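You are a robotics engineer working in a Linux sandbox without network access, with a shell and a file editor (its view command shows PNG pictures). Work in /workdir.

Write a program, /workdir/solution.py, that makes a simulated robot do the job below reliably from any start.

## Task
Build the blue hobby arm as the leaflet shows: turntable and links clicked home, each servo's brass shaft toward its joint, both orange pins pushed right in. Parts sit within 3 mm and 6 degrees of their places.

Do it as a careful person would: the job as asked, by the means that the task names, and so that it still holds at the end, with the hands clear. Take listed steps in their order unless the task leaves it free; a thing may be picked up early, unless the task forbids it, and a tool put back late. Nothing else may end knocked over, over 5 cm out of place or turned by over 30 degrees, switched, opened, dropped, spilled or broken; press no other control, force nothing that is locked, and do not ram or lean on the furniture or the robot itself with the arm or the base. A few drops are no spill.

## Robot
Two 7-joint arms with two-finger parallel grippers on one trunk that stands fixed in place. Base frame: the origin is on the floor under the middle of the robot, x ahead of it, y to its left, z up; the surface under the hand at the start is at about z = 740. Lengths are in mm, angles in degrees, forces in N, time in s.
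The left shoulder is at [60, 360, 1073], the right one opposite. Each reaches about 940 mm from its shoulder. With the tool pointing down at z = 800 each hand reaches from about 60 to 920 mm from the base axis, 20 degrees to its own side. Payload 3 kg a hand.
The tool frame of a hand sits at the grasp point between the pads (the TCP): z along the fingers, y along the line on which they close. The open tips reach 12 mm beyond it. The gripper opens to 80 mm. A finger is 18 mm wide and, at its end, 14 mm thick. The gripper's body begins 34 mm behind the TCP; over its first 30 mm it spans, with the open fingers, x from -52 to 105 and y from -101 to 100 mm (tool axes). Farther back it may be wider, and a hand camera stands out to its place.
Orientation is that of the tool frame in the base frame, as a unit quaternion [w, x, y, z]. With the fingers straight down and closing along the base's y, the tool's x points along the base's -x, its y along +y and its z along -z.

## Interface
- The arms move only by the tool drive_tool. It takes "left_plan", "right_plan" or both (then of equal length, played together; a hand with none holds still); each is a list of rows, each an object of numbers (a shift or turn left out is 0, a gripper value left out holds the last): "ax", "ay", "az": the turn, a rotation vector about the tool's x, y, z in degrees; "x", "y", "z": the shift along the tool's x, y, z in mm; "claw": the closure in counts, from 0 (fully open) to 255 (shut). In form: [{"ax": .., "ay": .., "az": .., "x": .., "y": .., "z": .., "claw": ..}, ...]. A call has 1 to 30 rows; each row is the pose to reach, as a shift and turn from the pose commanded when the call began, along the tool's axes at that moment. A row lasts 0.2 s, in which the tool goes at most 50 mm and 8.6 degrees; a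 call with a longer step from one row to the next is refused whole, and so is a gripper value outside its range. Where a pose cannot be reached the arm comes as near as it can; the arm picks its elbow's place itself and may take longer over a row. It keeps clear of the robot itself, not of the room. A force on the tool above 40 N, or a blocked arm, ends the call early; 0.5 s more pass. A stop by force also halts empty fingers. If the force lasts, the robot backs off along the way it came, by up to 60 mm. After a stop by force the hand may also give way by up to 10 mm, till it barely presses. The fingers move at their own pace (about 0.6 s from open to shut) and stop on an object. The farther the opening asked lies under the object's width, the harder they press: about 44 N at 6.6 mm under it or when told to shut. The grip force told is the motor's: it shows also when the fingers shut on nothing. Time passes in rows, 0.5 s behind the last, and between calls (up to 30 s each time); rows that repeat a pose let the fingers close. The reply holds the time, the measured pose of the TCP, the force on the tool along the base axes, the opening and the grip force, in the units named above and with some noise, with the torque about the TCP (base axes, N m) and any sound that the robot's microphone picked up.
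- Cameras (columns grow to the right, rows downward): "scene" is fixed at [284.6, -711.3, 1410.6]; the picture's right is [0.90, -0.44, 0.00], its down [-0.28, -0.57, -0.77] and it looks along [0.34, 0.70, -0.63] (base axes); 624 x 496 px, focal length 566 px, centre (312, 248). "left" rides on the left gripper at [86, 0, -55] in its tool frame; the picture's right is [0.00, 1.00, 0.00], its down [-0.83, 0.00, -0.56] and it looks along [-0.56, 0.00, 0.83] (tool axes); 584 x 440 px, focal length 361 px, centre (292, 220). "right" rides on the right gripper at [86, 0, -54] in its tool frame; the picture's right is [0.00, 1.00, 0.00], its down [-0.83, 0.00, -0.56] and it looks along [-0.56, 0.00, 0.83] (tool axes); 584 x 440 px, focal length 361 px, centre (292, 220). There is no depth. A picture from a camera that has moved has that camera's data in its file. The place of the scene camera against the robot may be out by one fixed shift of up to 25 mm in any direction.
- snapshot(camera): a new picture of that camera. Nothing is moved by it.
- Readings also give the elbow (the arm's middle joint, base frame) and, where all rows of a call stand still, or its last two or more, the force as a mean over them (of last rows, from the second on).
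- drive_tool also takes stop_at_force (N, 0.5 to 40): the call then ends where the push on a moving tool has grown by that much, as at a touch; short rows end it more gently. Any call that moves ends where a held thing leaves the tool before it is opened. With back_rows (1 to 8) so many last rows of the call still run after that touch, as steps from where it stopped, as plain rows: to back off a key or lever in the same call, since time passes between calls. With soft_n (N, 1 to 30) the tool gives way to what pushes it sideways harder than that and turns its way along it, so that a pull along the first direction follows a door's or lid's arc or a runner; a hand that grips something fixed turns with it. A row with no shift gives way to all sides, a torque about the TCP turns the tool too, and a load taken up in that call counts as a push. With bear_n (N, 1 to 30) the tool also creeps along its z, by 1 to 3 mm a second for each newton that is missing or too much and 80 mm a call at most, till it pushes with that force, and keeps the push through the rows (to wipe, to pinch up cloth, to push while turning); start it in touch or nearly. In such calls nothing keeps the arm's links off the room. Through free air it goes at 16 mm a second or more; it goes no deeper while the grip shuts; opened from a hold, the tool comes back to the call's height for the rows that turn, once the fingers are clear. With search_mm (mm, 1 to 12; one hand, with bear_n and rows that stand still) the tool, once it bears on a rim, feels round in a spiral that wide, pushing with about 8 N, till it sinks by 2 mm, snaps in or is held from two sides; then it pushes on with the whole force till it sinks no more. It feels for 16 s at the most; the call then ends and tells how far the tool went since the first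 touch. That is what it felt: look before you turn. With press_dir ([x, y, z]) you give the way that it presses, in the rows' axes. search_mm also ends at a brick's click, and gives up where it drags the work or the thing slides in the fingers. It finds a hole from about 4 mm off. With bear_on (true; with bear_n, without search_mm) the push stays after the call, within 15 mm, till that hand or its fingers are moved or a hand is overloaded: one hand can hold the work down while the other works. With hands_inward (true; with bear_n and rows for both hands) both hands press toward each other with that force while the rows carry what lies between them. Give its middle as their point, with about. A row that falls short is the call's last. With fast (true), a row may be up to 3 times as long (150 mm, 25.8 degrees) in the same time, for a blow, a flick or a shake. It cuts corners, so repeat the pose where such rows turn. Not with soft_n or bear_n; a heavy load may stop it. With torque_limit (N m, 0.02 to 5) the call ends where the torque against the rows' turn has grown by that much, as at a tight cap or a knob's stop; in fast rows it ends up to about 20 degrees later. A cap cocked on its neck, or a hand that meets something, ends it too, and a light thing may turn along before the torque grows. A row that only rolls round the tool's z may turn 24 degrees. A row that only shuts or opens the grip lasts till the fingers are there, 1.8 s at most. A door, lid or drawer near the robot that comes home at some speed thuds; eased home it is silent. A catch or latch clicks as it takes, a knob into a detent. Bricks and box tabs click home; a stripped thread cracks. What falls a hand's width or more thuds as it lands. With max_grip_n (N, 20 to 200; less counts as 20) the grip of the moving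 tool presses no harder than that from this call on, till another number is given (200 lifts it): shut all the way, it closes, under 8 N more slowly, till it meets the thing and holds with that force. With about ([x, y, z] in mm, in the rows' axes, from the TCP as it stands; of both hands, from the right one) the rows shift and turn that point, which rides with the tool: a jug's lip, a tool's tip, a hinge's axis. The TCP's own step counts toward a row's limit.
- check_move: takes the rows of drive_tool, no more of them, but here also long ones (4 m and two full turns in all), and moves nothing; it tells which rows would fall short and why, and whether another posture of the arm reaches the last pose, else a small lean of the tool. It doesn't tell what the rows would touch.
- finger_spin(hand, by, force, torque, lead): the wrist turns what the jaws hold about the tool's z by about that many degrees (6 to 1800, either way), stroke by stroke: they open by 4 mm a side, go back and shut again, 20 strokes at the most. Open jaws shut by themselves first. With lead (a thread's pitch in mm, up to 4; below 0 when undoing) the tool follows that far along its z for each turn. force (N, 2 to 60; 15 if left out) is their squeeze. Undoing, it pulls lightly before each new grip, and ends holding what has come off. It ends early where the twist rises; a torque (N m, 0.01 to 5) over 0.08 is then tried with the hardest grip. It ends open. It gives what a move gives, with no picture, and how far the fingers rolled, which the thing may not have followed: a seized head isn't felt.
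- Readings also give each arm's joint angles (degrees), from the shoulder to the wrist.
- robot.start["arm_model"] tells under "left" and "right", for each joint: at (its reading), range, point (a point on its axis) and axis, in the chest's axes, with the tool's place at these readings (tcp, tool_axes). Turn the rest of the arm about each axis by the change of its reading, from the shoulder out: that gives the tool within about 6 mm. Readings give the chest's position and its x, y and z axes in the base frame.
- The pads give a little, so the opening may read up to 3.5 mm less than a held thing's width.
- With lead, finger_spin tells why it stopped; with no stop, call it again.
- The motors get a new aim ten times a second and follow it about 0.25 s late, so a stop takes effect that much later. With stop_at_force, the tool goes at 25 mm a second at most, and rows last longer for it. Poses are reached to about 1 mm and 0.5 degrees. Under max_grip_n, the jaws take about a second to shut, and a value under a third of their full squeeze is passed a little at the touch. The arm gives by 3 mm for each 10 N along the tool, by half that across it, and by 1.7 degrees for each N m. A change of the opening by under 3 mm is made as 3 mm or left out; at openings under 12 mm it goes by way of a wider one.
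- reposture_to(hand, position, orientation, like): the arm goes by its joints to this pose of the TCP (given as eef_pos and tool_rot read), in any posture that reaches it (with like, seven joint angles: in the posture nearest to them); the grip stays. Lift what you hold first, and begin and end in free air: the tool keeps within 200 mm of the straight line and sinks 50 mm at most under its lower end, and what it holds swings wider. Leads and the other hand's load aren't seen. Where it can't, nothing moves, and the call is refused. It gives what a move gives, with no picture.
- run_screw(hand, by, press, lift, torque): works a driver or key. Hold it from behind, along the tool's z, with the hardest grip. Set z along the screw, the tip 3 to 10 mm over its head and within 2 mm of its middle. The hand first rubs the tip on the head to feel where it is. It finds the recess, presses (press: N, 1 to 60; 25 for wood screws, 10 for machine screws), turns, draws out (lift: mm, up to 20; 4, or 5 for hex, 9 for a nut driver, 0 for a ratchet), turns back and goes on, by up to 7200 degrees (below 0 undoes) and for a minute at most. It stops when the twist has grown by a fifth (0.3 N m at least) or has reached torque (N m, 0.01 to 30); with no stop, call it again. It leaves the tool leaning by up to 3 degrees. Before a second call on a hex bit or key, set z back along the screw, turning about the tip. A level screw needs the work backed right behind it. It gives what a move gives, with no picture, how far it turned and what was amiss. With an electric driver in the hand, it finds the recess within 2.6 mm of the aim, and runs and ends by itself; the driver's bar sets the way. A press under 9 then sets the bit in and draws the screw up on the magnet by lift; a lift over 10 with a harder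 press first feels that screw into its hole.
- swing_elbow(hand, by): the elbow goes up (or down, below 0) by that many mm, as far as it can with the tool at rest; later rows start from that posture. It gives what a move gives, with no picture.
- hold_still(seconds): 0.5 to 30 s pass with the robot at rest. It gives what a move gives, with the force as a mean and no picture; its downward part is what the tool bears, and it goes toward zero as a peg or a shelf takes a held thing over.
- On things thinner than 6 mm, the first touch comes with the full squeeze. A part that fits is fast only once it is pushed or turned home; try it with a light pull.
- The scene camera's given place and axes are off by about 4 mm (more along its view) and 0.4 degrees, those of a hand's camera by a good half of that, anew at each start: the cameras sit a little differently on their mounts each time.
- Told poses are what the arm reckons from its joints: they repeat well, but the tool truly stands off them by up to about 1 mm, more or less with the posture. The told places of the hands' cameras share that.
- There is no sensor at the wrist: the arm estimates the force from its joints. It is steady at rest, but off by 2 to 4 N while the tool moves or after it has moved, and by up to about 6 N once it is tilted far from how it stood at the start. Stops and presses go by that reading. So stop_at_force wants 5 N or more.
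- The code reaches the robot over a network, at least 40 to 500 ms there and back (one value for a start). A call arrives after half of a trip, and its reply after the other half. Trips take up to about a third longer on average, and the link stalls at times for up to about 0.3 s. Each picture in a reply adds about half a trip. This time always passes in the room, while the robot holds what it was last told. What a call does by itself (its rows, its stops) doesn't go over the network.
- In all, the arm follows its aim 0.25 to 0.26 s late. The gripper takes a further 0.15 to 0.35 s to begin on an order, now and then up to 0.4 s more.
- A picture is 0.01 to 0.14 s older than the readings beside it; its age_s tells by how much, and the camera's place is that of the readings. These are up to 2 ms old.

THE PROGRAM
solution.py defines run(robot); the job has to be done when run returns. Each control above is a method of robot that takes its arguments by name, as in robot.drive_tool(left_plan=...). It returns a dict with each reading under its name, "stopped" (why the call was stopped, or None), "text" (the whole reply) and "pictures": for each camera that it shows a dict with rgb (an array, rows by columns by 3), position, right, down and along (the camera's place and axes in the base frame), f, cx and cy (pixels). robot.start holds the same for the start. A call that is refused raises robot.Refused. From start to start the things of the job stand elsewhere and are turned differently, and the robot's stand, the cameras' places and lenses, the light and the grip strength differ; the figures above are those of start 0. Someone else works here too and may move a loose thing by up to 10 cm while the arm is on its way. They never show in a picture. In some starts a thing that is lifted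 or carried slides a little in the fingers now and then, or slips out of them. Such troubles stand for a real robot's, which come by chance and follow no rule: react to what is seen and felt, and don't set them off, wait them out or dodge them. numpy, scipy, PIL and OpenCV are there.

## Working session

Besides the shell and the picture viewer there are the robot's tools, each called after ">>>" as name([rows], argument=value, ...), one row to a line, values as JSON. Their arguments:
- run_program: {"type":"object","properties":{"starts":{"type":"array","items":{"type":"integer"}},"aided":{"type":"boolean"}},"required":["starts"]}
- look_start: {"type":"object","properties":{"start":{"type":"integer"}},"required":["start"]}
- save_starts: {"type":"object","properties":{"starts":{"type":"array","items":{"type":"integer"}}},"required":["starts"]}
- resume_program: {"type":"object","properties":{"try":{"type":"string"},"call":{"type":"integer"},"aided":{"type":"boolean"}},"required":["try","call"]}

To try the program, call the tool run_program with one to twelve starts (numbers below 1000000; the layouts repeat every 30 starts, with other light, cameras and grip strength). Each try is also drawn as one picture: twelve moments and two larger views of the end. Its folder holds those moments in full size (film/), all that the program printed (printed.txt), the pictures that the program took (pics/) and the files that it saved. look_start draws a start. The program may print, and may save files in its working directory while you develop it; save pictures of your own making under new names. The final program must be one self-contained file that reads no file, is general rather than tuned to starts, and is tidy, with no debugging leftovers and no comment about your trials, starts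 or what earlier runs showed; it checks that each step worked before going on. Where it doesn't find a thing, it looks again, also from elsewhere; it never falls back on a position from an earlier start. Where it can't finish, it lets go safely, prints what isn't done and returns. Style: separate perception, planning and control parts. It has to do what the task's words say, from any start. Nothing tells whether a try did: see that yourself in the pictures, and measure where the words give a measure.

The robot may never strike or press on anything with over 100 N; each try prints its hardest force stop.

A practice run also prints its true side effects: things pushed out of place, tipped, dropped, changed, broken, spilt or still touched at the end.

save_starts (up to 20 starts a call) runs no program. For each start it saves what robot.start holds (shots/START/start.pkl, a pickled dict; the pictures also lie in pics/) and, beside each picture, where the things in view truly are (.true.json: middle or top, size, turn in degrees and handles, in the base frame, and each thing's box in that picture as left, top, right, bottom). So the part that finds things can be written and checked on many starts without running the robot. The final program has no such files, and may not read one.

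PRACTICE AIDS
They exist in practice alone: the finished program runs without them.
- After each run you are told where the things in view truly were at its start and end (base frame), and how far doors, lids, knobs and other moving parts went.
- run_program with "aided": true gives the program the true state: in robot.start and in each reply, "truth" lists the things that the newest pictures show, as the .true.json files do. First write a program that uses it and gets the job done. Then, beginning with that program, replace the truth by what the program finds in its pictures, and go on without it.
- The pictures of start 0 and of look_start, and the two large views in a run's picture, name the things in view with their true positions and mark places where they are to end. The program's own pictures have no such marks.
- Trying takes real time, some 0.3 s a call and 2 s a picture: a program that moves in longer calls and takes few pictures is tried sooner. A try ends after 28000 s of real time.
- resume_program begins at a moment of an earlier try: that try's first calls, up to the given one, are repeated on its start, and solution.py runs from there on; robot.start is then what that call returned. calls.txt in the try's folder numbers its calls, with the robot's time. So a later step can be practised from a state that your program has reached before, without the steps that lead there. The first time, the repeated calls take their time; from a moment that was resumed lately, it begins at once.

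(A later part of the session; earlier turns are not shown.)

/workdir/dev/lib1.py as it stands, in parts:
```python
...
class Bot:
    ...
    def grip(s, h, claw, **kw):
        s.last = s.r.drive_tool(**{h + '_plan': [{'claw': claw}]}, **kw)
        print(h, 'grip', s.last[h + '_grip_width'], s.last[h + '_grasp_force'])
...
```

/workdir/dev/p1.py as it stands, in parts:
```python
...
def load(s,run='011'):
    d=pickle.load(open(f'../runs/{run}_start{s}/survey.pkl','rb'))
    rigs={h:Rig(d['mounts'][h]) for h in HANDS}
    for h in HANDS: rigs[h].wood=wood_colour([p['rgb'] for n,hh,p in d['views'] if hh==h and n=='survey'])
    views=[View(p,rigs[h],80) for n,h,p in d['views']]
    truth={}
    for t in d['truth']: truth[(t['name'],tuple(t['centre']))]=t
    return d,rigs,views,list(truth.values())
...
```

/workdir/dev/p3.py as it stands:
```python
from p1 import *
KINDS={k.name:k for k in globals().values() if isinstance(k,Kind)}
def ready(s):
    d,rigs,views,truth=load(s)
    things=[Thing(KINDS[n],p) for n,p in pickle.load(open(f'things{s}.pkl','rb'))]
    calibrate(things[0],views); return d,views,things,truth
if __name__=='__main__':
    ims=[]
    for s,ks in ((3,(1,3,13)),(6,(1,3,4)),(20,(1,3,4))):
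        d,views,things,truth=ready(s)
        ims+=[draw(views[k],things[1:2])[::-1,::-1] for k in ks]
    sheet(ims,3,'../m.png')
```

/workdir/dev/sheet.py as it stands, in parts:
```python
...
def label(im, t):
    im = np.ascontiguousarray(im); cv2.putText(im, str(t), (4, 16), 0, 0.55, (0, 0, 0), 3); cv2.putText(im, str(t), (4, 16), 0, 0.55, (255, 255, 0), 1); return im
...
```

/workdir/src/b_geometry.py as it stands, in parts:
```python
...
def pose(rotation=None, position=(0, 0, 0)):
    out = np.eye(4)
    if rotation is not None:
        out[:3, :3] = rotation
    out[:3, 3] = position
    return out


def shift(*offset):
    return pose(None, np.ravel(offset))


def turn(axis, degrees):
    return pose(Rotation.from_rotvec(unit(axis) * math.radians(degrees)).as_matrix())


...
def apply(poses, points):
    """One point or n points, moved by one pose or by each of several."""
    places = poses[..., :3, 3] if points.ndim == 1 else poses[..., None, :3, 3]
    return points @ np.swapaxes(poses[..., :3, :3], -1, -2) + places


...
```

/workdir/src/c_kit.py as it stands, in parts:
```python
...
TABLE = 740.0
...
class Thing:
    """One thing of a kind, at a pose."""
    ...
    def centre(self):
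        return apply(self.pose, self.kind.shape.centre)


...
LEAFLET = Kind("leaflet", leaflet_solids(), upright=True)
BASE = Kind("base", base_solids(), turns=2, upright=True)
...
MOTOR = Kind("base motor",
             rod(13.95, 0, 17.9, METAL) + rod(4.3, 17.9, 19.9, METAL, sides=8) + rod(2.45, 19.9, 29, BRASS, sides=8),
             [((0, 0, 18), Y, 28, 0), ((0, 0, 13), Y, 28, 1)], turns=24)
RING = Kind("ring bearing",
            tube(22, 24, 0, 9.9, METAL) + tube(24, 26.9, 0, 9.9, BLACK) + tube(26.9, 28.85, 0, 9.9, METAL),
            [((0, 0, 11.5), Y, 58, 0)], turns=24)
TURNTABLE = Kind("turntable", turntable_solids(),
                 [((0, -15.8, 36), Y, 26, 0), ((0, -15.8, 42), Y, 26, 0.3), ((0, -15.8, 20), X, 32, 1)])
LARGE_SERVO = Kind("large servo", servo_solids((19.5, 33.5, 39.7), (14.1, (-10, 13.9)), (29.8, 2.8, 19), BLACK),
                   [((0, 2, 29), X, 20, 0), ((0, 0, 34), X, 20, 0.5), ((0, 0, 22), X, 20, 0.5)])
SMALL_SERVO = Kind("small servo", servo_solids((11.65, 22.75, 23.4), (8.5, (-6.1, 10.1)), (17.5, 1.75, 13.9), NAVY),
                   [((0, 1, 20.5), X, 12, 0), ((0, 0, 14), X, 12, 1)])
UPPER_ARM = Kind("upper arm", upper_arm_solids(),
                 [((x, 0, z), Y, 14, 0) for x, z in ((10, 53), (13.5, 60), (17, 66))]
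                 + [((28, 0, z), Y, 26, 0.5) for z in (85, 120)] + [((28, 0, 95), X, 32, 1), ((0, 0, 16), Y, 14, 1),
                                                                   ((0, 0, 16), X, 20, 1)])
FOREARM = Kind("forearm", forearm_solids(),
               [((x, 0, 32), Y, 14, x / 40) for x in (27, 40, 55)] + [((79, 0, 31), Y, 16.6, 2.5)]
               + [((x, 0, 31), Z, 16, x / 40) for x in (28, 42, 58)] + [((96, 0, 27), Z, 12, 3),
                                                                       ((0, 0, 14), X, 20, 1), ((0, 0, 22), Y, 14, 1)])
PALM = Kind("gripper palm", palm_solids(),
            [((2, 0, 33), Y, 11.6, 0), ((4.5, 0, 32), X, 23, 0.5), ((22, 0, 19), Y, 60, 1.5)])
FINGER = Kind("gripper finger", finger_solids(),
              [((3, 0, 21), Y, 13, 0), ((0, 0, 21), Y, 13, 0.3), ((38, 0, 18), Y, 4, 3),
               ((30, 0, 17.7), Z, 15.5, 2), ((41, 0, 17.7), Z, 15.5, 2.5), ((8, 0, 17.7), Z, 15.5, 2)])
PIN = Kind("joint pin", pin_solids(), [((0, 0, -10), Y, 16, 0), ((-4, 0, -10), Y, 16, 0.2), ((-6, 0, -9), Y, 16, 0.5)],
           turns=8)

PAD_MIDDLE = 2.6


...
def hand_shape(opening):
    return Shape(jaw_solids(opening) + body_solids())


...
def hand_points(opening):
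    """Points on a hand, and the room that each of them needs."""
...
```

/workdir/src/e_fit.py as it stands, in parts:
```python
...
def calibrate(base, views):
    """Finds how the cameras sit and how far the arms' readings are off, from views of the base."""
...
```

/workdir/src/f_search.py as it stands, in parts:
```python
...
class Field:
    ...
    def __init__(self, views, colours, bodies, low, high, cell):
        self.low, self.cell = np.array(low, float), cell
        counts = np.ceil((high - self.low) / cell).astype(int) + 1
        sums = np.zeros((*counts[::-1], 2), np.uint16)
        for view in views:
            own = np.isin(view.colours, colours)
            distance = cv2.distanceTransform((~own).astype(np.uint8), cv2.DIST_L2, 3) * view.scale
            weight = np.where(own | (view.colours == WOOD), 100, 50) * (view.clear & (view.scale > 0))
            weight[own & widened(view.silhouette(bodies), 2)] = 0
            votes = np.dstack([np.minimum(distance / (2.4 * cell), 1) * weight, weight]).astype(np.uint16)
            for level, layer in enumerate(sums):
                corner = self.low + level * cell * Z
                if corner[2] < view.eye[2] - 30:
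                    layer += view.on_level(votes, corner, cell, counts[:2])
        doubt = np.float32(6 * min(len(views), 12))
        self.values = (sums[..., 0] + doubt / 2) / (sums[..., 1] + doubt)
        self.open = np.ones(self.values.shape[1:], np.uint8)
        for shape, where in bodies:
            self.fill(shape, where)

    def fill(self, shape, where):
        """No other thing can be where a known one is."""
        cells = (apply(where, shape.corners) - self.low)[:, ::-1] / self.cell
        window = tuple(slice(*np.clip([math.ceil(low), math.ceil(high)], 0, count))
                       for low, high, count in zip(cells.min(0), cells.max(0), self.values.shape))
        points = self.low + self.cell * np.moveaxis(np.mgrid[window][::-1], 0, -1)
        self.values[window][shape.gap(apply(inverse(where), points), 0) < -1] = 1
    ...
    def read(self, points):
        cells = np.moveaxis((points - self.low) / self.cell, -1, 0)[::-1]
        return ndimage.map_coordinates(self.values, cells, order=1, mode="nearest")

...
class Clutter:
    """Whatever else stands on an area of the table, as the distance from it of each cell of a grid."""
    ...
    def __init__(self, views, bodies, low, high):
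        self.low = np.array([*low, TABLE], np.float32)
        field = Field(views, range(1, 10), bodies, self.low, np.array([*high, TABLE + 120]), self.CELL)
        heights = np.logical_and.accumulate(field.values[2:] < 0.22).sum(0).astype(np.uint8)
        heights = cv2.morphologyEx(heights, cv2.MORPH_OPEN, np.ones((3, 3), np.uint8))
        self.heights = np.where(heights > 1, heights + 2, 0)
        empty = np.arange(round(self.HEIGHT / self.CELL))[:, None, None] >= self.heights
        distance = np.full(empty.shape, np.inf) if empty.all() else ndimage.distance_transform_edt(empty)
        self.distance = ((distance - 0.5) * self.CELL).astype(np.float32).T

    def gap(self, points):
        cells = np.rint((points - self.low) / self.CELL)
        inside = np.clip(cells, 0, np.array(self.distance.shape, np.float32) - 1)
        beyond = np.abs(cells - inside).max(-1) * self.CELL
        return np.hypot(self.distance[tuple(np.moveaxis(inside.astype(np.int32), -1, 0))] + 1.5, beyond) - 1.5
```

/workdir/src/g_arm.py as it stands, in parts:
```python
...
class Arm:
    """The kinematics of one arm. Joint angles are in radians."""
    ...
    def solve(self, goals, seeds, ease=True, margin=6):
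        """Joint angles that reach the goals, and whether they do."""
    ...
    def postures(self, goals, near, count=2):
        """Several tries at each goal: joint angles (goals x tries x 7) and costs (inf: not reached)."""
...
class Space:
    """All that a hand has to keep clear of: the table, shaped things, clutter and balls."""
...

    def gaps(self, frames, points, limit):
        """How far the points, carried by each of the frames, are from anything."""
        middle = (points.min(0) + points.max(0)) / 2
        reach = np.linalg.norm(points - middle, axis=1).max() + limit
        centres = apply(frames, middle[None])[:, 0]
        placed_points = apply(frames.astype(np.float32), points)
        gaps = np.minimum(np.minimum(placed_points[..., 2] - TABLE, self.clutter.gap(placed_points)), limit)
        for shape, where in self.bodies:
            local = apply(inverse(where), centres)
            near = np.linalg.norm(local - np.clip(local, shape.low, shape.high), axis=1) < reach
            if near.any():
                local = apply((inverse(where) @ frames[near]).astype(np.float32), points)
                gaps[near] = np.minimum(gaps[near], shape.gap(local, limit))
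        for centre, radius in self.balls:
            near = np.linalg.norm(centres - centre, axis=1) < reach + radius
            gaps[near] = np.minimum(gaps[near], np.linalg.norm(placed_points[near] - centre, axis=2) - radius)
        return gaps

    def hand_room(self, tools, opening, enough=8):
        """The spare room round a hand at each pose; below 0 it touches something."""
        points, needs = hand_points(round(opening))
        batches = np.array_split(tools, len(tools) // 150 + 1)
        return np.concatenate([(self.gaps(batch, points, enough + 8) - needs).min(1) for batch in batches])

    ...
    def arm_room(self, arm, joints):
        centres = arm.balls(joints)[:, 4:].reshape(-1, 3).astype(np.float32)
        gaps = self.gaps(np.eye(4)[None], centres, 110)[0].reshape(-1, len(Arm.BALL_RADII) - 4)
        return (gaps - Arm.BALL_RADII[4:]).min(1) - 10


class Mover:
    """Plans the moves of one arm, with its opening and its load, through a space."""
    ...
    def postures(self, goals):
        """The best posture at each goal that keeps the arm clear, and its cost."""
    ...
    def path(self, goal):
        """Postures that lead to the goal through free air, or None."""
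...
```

View /workdir/m.png

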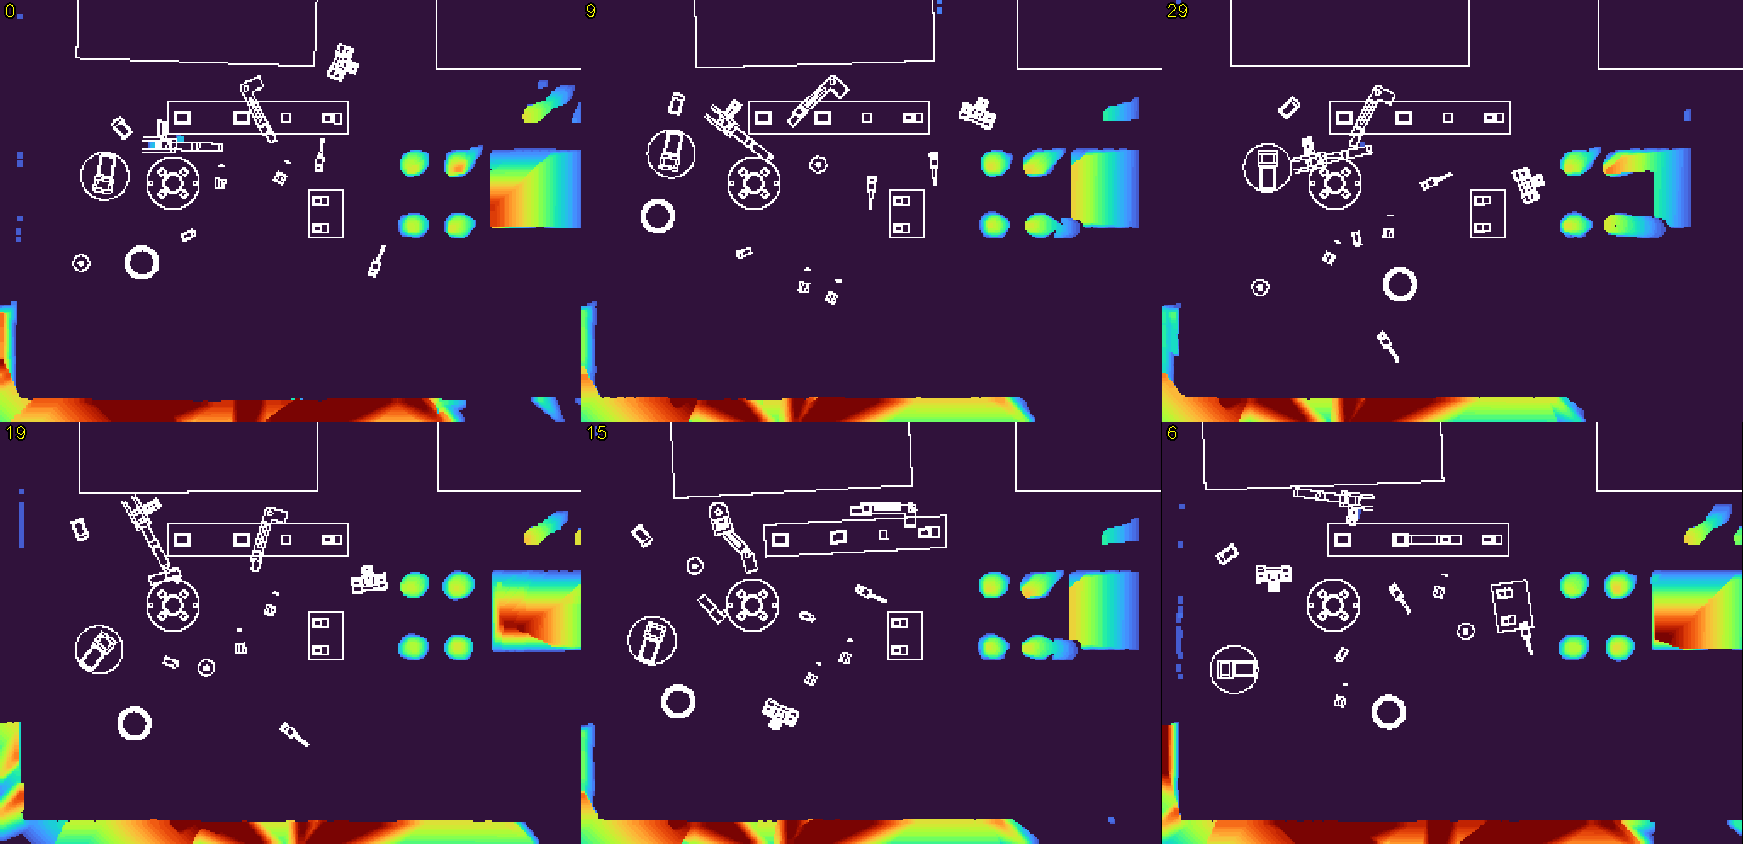

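```bash
cd /workdir && python - <<'E'
s=open('src/f_search.py').read()
s=s.replace('''        heights = cv2.morphologyEx(heights, cv2.MORPH_OPEN, np.ones((3, 3), np.uint8))
        self.heights = np.where(heights > 1, heights + 2, 0)
''','''        for shape, where in bodies:
            for solid in shape.solids:
                outline = cv2.convexHull(np.rint((apply(where, solid.corners) - self.low)[:, :2] / self.CELL).astype(np.int32))
                cv2.polylines(cv2.fillConvexPoly(heights, outline, 0), [outline], True, 0, 3)
        heights = cv2.morphologyEx(heights, cv2.MORPH_OPEN, np.ones((3, 3), np.uint8))
        patches = ndimage.label(heights > 1)[0]
        beyond_edges = np.isin(patches, [0, *patches[:, 0], *patches[-1]])
        self.heights = np.where(beyond_edges, 0, heights + 2)
''')
open('src/f_search.py','w').write(s)
s=open('src/c_kit.py').read()
s=s.replace('''PAD_MIDDLE = 2.6
''','''
class Step:
    """A step of the leaflet: a part goes along its way into a seat on an earlier part, by so many mm.
    The jaws can take it to within the shortfall; the fingertips push on the button."""

    def __init__(self, kind, parent, seat, depth, button, way=-Z, shortfall=0.0):
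        self.kind, self.parent, self.seat, self.depth = kind, parent, seat, depth
        self.button, self.way, self.shortfall = np.array(button, float), way, shortfall


ALONG_Y = turn(X, -90)
STEPS = [Step(MOTOR, BASE, shift(0, 0, 4.1), 7, (0, 0, 29)),
         Step(RING, BASE, shift(0, 0, 20), 4, (0, 25, 10)),
         Step(TURNTABLE, BASE, shift(0, 0, 30), 4, (0, -10, 52)),
         Step(LARGE_SERVO, TURNTABLE, shift(0, 17.9, 6), 9, (0, 3, 40)),
         Step(UPPER_ARM, TURNTABLE, shift(0, -15.82, 6), 18, (28, 0, 134)),
         Step(PIN, TURNTABLE, shift(0, -28.8, 36) @ ALONG_Y, 25, (0, 0, -16), way=Z, shortfall=6),
         Step(FOREARM, UPPER_ARM, shift(28, 0, 88), 18, (2, 0, 40)),
         Step(PIN, UPPER_ARM, shift(28, -13, 118) @ ALONG_Y, 25, (0, 0, -16), way=Z, shortfall=6),
         Step(SMALL_SERVO, UPPER_ARM, shift(28, 28, 98), 9, (0, 3, 23.4)),
         Step(PALM, FOREARM, shift(79.27, 0, 25), 14, (2, 0, 36.3)),
         Step(FINGER, PALM, shift(18.55, 22, 12), 10, (0, 0, 25.3)),
         Step(FINGER, PALM, shift(18.55, -22, 12), 10, (0, 0, 25.3))]

PAD_MIDDLE = 2.6
''')
open('src/c_kit.py','w').write(s)
E
cat > src/h_plan.py <<'E'


class Grips:
    """The ways in which the jaws can hold a kind of thing: tool poses in its frame, widths and costs."""

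    def __init__(self, tools, widths, costs):
        self.tools, self.widths, self.costs = np.array(tools), np.array(widths), np.array(costs)

    def __getitem__(self, chosen):
        return Grips(self.tools[chosen], self.widths[chosen], self.costs[chosen])


@lru_cache(None)
def grips_of(kind):
    found = []
    for middle, axis, width, cost in kind.sites:
        for sign in (1, -1) if len(kind.symmetries) == 1 else (1,):
            along = X if axis[2] else -Z
            upright = pose(np.array([np.cross(sign * axis, along), sign * axis, along]).T, middle)
            tools = np.array([upright @ turn(Y, angle) @ shift(0, 0, -PAD_MIDDLE) for angle in range(0, 360, 15)])
            points, needs = hand_points(round(width + 4))
            clear = (kind.shape.gap(apply(tools, points), 10) - needs).min(1) > 0
            found += [(tool, width, cost) for tool in tools[clear]]
    return Grips(*zip(*found))


class Access:
    """How a hand gets at a thing that lies at some place: its pose there, how wide it opens,
    from which direction it comes when empty, and in which posture."""

    def __init__(self, hand, grip, where, opening, retreat, joints, cost):
        self.hand, self.grip, self.where, self.opening = hand, grip, where, opening
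        self.retreat, self.joints, self.cost = retreat, joints, cost

    @property
    def tool(self):
        return self.where @ self.grip.tools[0]


def slid(tools, offsets):
    out = tools.copy()
    out[..., :3, 3] += offsets
    return out


def crowding(room):
    """The cost of having little spare room."""
    return np.where(room < 0, np.inf, 1.2 * np.exp(-np.maximum(room, 0) / 2.5))


class Planner:
    """Chooses grips, places and viewpoints for two arms."""

    RETREAT = 55.0

    def __init__(self, arms):
        self.arms = arms

    def reach(self, hand, space, tools, others):
        """Postures for tool poses from which the hand can also go straight to the other poses, and their costs."""
        arm = self.arms[hand]
        joints, costs = Mover(arm, space, arm.home, 80).postures(tools)
        for goals in others:
            good = np.isfinite(costs)
            if good.any():
                found, reached = arm.solve(goals[good], joints[good], ease=False, margin=4)
                reached &= (np.abs(found - joints[good]).max(1) < 0.6) & (space.arm_room(arm, found) > 0)
                costs[good] = np.where(reached, costs[good], np.inf)
        return joints, costs

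    def open_way(self, space, tools, widths, lift):
        """For empty hands at these poses: the best opening and way back, and the cost of their crowding."""
        openings, retreats, costs = np.zeros(len(tools)), np.zeros((len(tools), 3)), np.full(len(tools), np.inf)
        for width in set(widths):
            for spare, extra in ((14, 0), (7, 0.5)):
                opening = min(max(width + spare, 13), 80)
                chosen = np.flatnonzero((widths == width) & (costs > extra + 0.3))
                there = space.hand_room(tools[chosen], opening)
                chosen, there = chosen[there > 0], there[there > 0]
                for ways in (-tools[chosen, :3, 2], np.tile(lift, (len(chosen), 1))):
                    track = slid(np.repeat(tools[chosen, None], 5, 1),
                                 ways[:, None] * np.array([6, 13, 22, 35, self.RETREAT])[:, None])
                    room = space.hand_room(track.reshape(-1, 4, 4), opening).reshape(-1, 5).min(1)
                    cost = extra + crowding(np.minimum(room, there))
                    better = cost < costs[chosen] - 0.05
                    won = chosen[better]
                    openings[won], retreats[won], costs[won] = opening, ways[better], cost[better]
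        return openings, retreats, costs

    def accesses(self, space, kind, places, grips, lift, height, hands=HANDS):
        """For each hand and grip, the best access to a thing at any of some places, from which
        it is lifted so high along a direction; None where there is none."""
        best = {hand: [None] * len(grips.costs) for hand in hands}
        for first in range(0, len(places), 24):
            tools = (places[first:first + 24, None] @ grips.tools).reshape(-1, 4, 4)
            place_of, grip_of = np.divmod(np.arange(len(tools)), len(grips.costs))
            lowest = apply(tools, hand_shape(30).corners)[..., 2].min(1)
            left = np.flatnonzero((tools[:, 2, 2] < 0.3) & (lowest > TABLE))
            costs = np.zeros(len(tools))
            for width in set(grips.widths[grip_of[left]]):
                own = left[grips.widths[grip_of[left]] == width]
                costs[own] = crowding(np.min([space.hand_room(slid(tools[own], share * height * lift), width)
                                              for share in (0, 0.15, 0.35, 0.65, 1)], 0) + 0.5) / 2
            left = left[np.isfinite(costs[left])]
            openings, retreats = np.zeros(len(tools)), np.zeros((len(tools), 3))
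            for number in set(place_of[left]):
                own = left[place_of[left] == number]
                with_part = space.plus((kind.shape, places[first + number]))
                openings[own], retreats[own], cost = self.open_way(with_part, tools[own], grips.widths[grip_of[own]], lift)
                costs[own] += cost
            left = left[np.isfinite(costs[left])]
            for hand in hands if len(left) else ():
                ends = [slid(tools[left], self.RETREAT * retreats[left]), slid(tools[left], height * lift)]
                joints, strains = self.reach(hand, space, tools[left], ends)
                for i, posture, cost in zip(left, joints, costs[left] + strains):
                    old = best[hand][grip_of[i]]
                    if cost < (old.cost if old else np.inf):
                        best[hand][grip_of[i]] = Access(hand, grips[[grip_of[i]]], places[first + place_of[i]],
                                                        openings[i], retreats[i], posture, cost)
        return best

    def picks(self, space, thing):
        kind = thing.kind
        return self.accesses(space, kind, thing.pose @ kind.symmetries, grips_of(kind), Z, 60)

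    def fittings(self, space, step, seat, grips, hands=HANDS):
        """The accesses by which a held part can be put into its seat."""
        way = seat[:3, :3] @ step.way
        places = slid(seat @ step.kind.symmetries, -step.shortfall * way)
        best = self.accesses(space, step.kind, places, grips, -way, step.depth + 20 - step.shortfall, hands)
        for access in (access for row in best.values() for access in row if access):
            access.cost += 0.6 * (1 - access.tool[:3, 2] @ way)
        return best


def cheapest(accesses, count=None):
    return sorted((access for row in accesses.values() for access in row if access),
                  key=lambda access: access.cost + access.grip.costs[0])[:count]


def direct_plans(picks, fittings):
    """Pairs of a pick and a fitting with one grip of one hand, with their costs, the cheapest first."""
    pairs = [(pick.cost + fitting.cost + pick.grip.costs[0], pick, fitting)
             for hand in HANDS for pick, fitting in zip(picks[hand], fittings[hand]) if pick and fitting]
    return sorted(pairs, key=lambda pair: pair[0])
E
python - <<'E'
s=open('/workdir/src/g_arm.py').read()
s=s.replace('''    def gaps(self, frames''','''    def plus(self, *bodies):
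        return Space(self.bodies + list(bodies), self.clutter, self.balls)

    def gaps(self, frames''')
open('/workdir/src/g_arm.py','w').write(s)
E
cd dev; cat > q1.py <<'E'
from p3 import *
def world(s):
    if os.path.exists(f'world{s}.pkl'):
        T,cl,st,mounts=pickle.load(open(f'world{s}.pkl','rb')); c=Clutter.__new__(Clutter); c.__dict__=cl
        return [Thing(KINDS[n],p) for n,p in T],c,st,mounts
    d,rigs,views,truth=load(s,'010' if s==2 else '011')
    things=[Thing(KINDS[n],p) for n,p in pickle.load(open(f'things{s}.pkl','rb'))]
    calibrate(things[0],views); c=things[0].centre[:2]
    if sum(t.kind is LEAFLET for t in things)<2: things.append(Thing(LEAFLET,pose(turn(Z,-90)[:3,:3],(*(c+(200,-675)),740))))
    cl=Clutter(views,[t.body for t in things],c-(420,720),c+(320,300))
    st={k:v for k,v in d['start'].items() if k!='pictures'}
    pickle.dump(([(t.kind.name,t.pose) for t in things],cl.__dict__,st,d['mounts']),open(f'world{s}.pkl','wb'))
    return things,cl,st,d['mounts']
def tilt(T): return round(math.degrees(math.acos(np.clip(-T[2,2],-1,1))))
if __name__=='__main__':
  for s in map(int,sys.argv[1:]):
    things,cl,st,_=world(s); pl=Planner({h:Arm(st,h) for h in HANDS}); built={BASE:things[0]}; done=[]; line=f'{s}:'
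    for step in STEPS:
        t0=time.time(); thing=[t for t in things if t.kind is step.kind and t not in done][0]
        seat=built[step.parent].pose@step.seat
        sp=Space([t.body for t in things if t is not thing],cl)
        picks=pl.picks(sp,thing); fits=pl.fittings(sp,step,seat,grips_of(step.kind)); D=direct_plans(picks,fits)
        line+=f' {step.kind.name[:2]}{step.kind.name[-2:]} '+(f'{D[0][0]:.1f}{D[0][1].hand[0]}{tilt(D[0][1].tool)}/{tilt(D[0][2].tool)}' if D else f'NONE({len(cheapest(picks))},{len(cheapest(fits))})')+(f' {time.time()-t0:.0f}s' if time.time()-t0>4 else '')
        thing.pose=seat; built[step.kind]=thing; done.append(thing)
    print(line,flush=True)
E
export OMP_NUM_THREADS=1 OPENBLAS_NUM_THREADS=1; time (python q1.py 0 3 6 9 12 2 > o1.txt 2>&1 & python q1.py 15 20 25 29 19 > o2.txt 2>&1; wait; cat o1.txt o2.txt)
```

```text
0: baor 1.3l1/0 4s ring NONE(0,12) tule 0.6l0/0 lavo 0.6l0/0 uprm NONE(4,41) join NONE(0,38) form NONE(0,108) join 3.0r15/15 smvo NONE(0,4) grlm 2.1r30/45 grer NONE(10,43) grer NONE(29,65)
3: baor 1.3l0/0 4s ring NONE(0,14) tule 0.6l15/15 lavo 0.7l15/15 uprm NONE(2,43) join NONE(0,39) form NONE(0,114) join 1.9l0/0 smvo NONE(0,4) grlm 1.8r0/15 grer NONE(47,46) grer NONE(12,67)
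6: baor 1.4r1/0 4s ring NONE(0,14) tule 0.7l0/0 lavo 0.5l0/0 uprm NONE(0,41) join 3.8r30/52 form 1.6r1/0 join 1.9l0/0 smvo NONE(0,4) grlm 1.7l15/0 grer NONE(0,46) grer NONE(12,67)
9: baor 1.4r0/0 4s ring NONE(0,14) tule 0.5l0/0 lavo 0.6l1/0 uprm 3.1r14/90 join 4.2r15/47 form NONE(0,104) join 2.0l0/0 smvo 1.1l0/0 grlm 1.1r0/15 grer NONE(2,45) grer NONE(4,65)
12: baor 1.3l1/0 ring NONE(0,14) tule 0.6l0/0 lavo 0.6l0/0 uprm NONE(0,44) join 3.8r15/47 form NONE(0,100) join 1.9r0/0 smvo NONE(0,4) grlm NONE(0,61) grer NONE(38,40) grer NONE(0,61)
2: baor 1.4l0/0 ring NONE(0,14) tule NONE(3,63) lavo 0.7l0/0 uprm NONE(2,42) join 3.7r30/52 form NONE(0,105) join 1.9r0/0 smvo NONE(0,4) grlm 1.4r0/15 grer NONE(28,42) grer NONE(36,66)
15: baor 1.3l1/0 5s ring NONE(0,14) tule 0.6l15/15 lavo 0.5l0/0 uprm NONE(0,42) join 4.1r15/47 form NONE(0,104) join 2.7l0/0 smvo NONE(0,4) grlm 1.1l0/15 grer NONE(0,44) grer NONE(0,63)
20: baor 1.4r0/0 4s ring NONE(0,14) tule 0.5l0/0 lavo 0.6l0/0 uprm NONE(0,43) join 3.9l15/47 form NONE(0,100) join 1.9r0/0 smvo NONE(0,4) grlm 1.9r34/30 grer NONE(28,40) grer NONE(0,60)
25: baor 1.4l1/0 ring NONE(0,14) tule 0.5l0/0 lavo 1.7l15/15 uprm 1.6r1/0 join 3.9r15/47 form 1.6r1/0 join 2.1r0/0 smvo NONE(18,4) grlm NONE(1,68) grer NONE(28,46) grer NONE(31,67)
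29: baor 1.4l1/0 ring NONE(0,14) tule 0.9l30/30 lavo 0.7r15/15 uprm 3.6r14/90 join 4.1r15/47 form NONE(0,98) join 2.2r0/0 smvo NONE(10,4) grlm 1.5r45/30 grer NONE(0,38) grer NONE(42,62)
19: baor 1.3r1/0 4s ring NONE(0,14) tule 0.6l15/15 lavo 0.5l1/0 uprm NONE(8,43) join 3.8r30/52 form NONE(0,120) join 4.0r30/30 smvo NONE(0,4) grlm 1.1r1/15 grer NONE(0,52) grer 5.0l4/15
real	2m18.560s
user	4m2.695s
sys	0m4.201s
```

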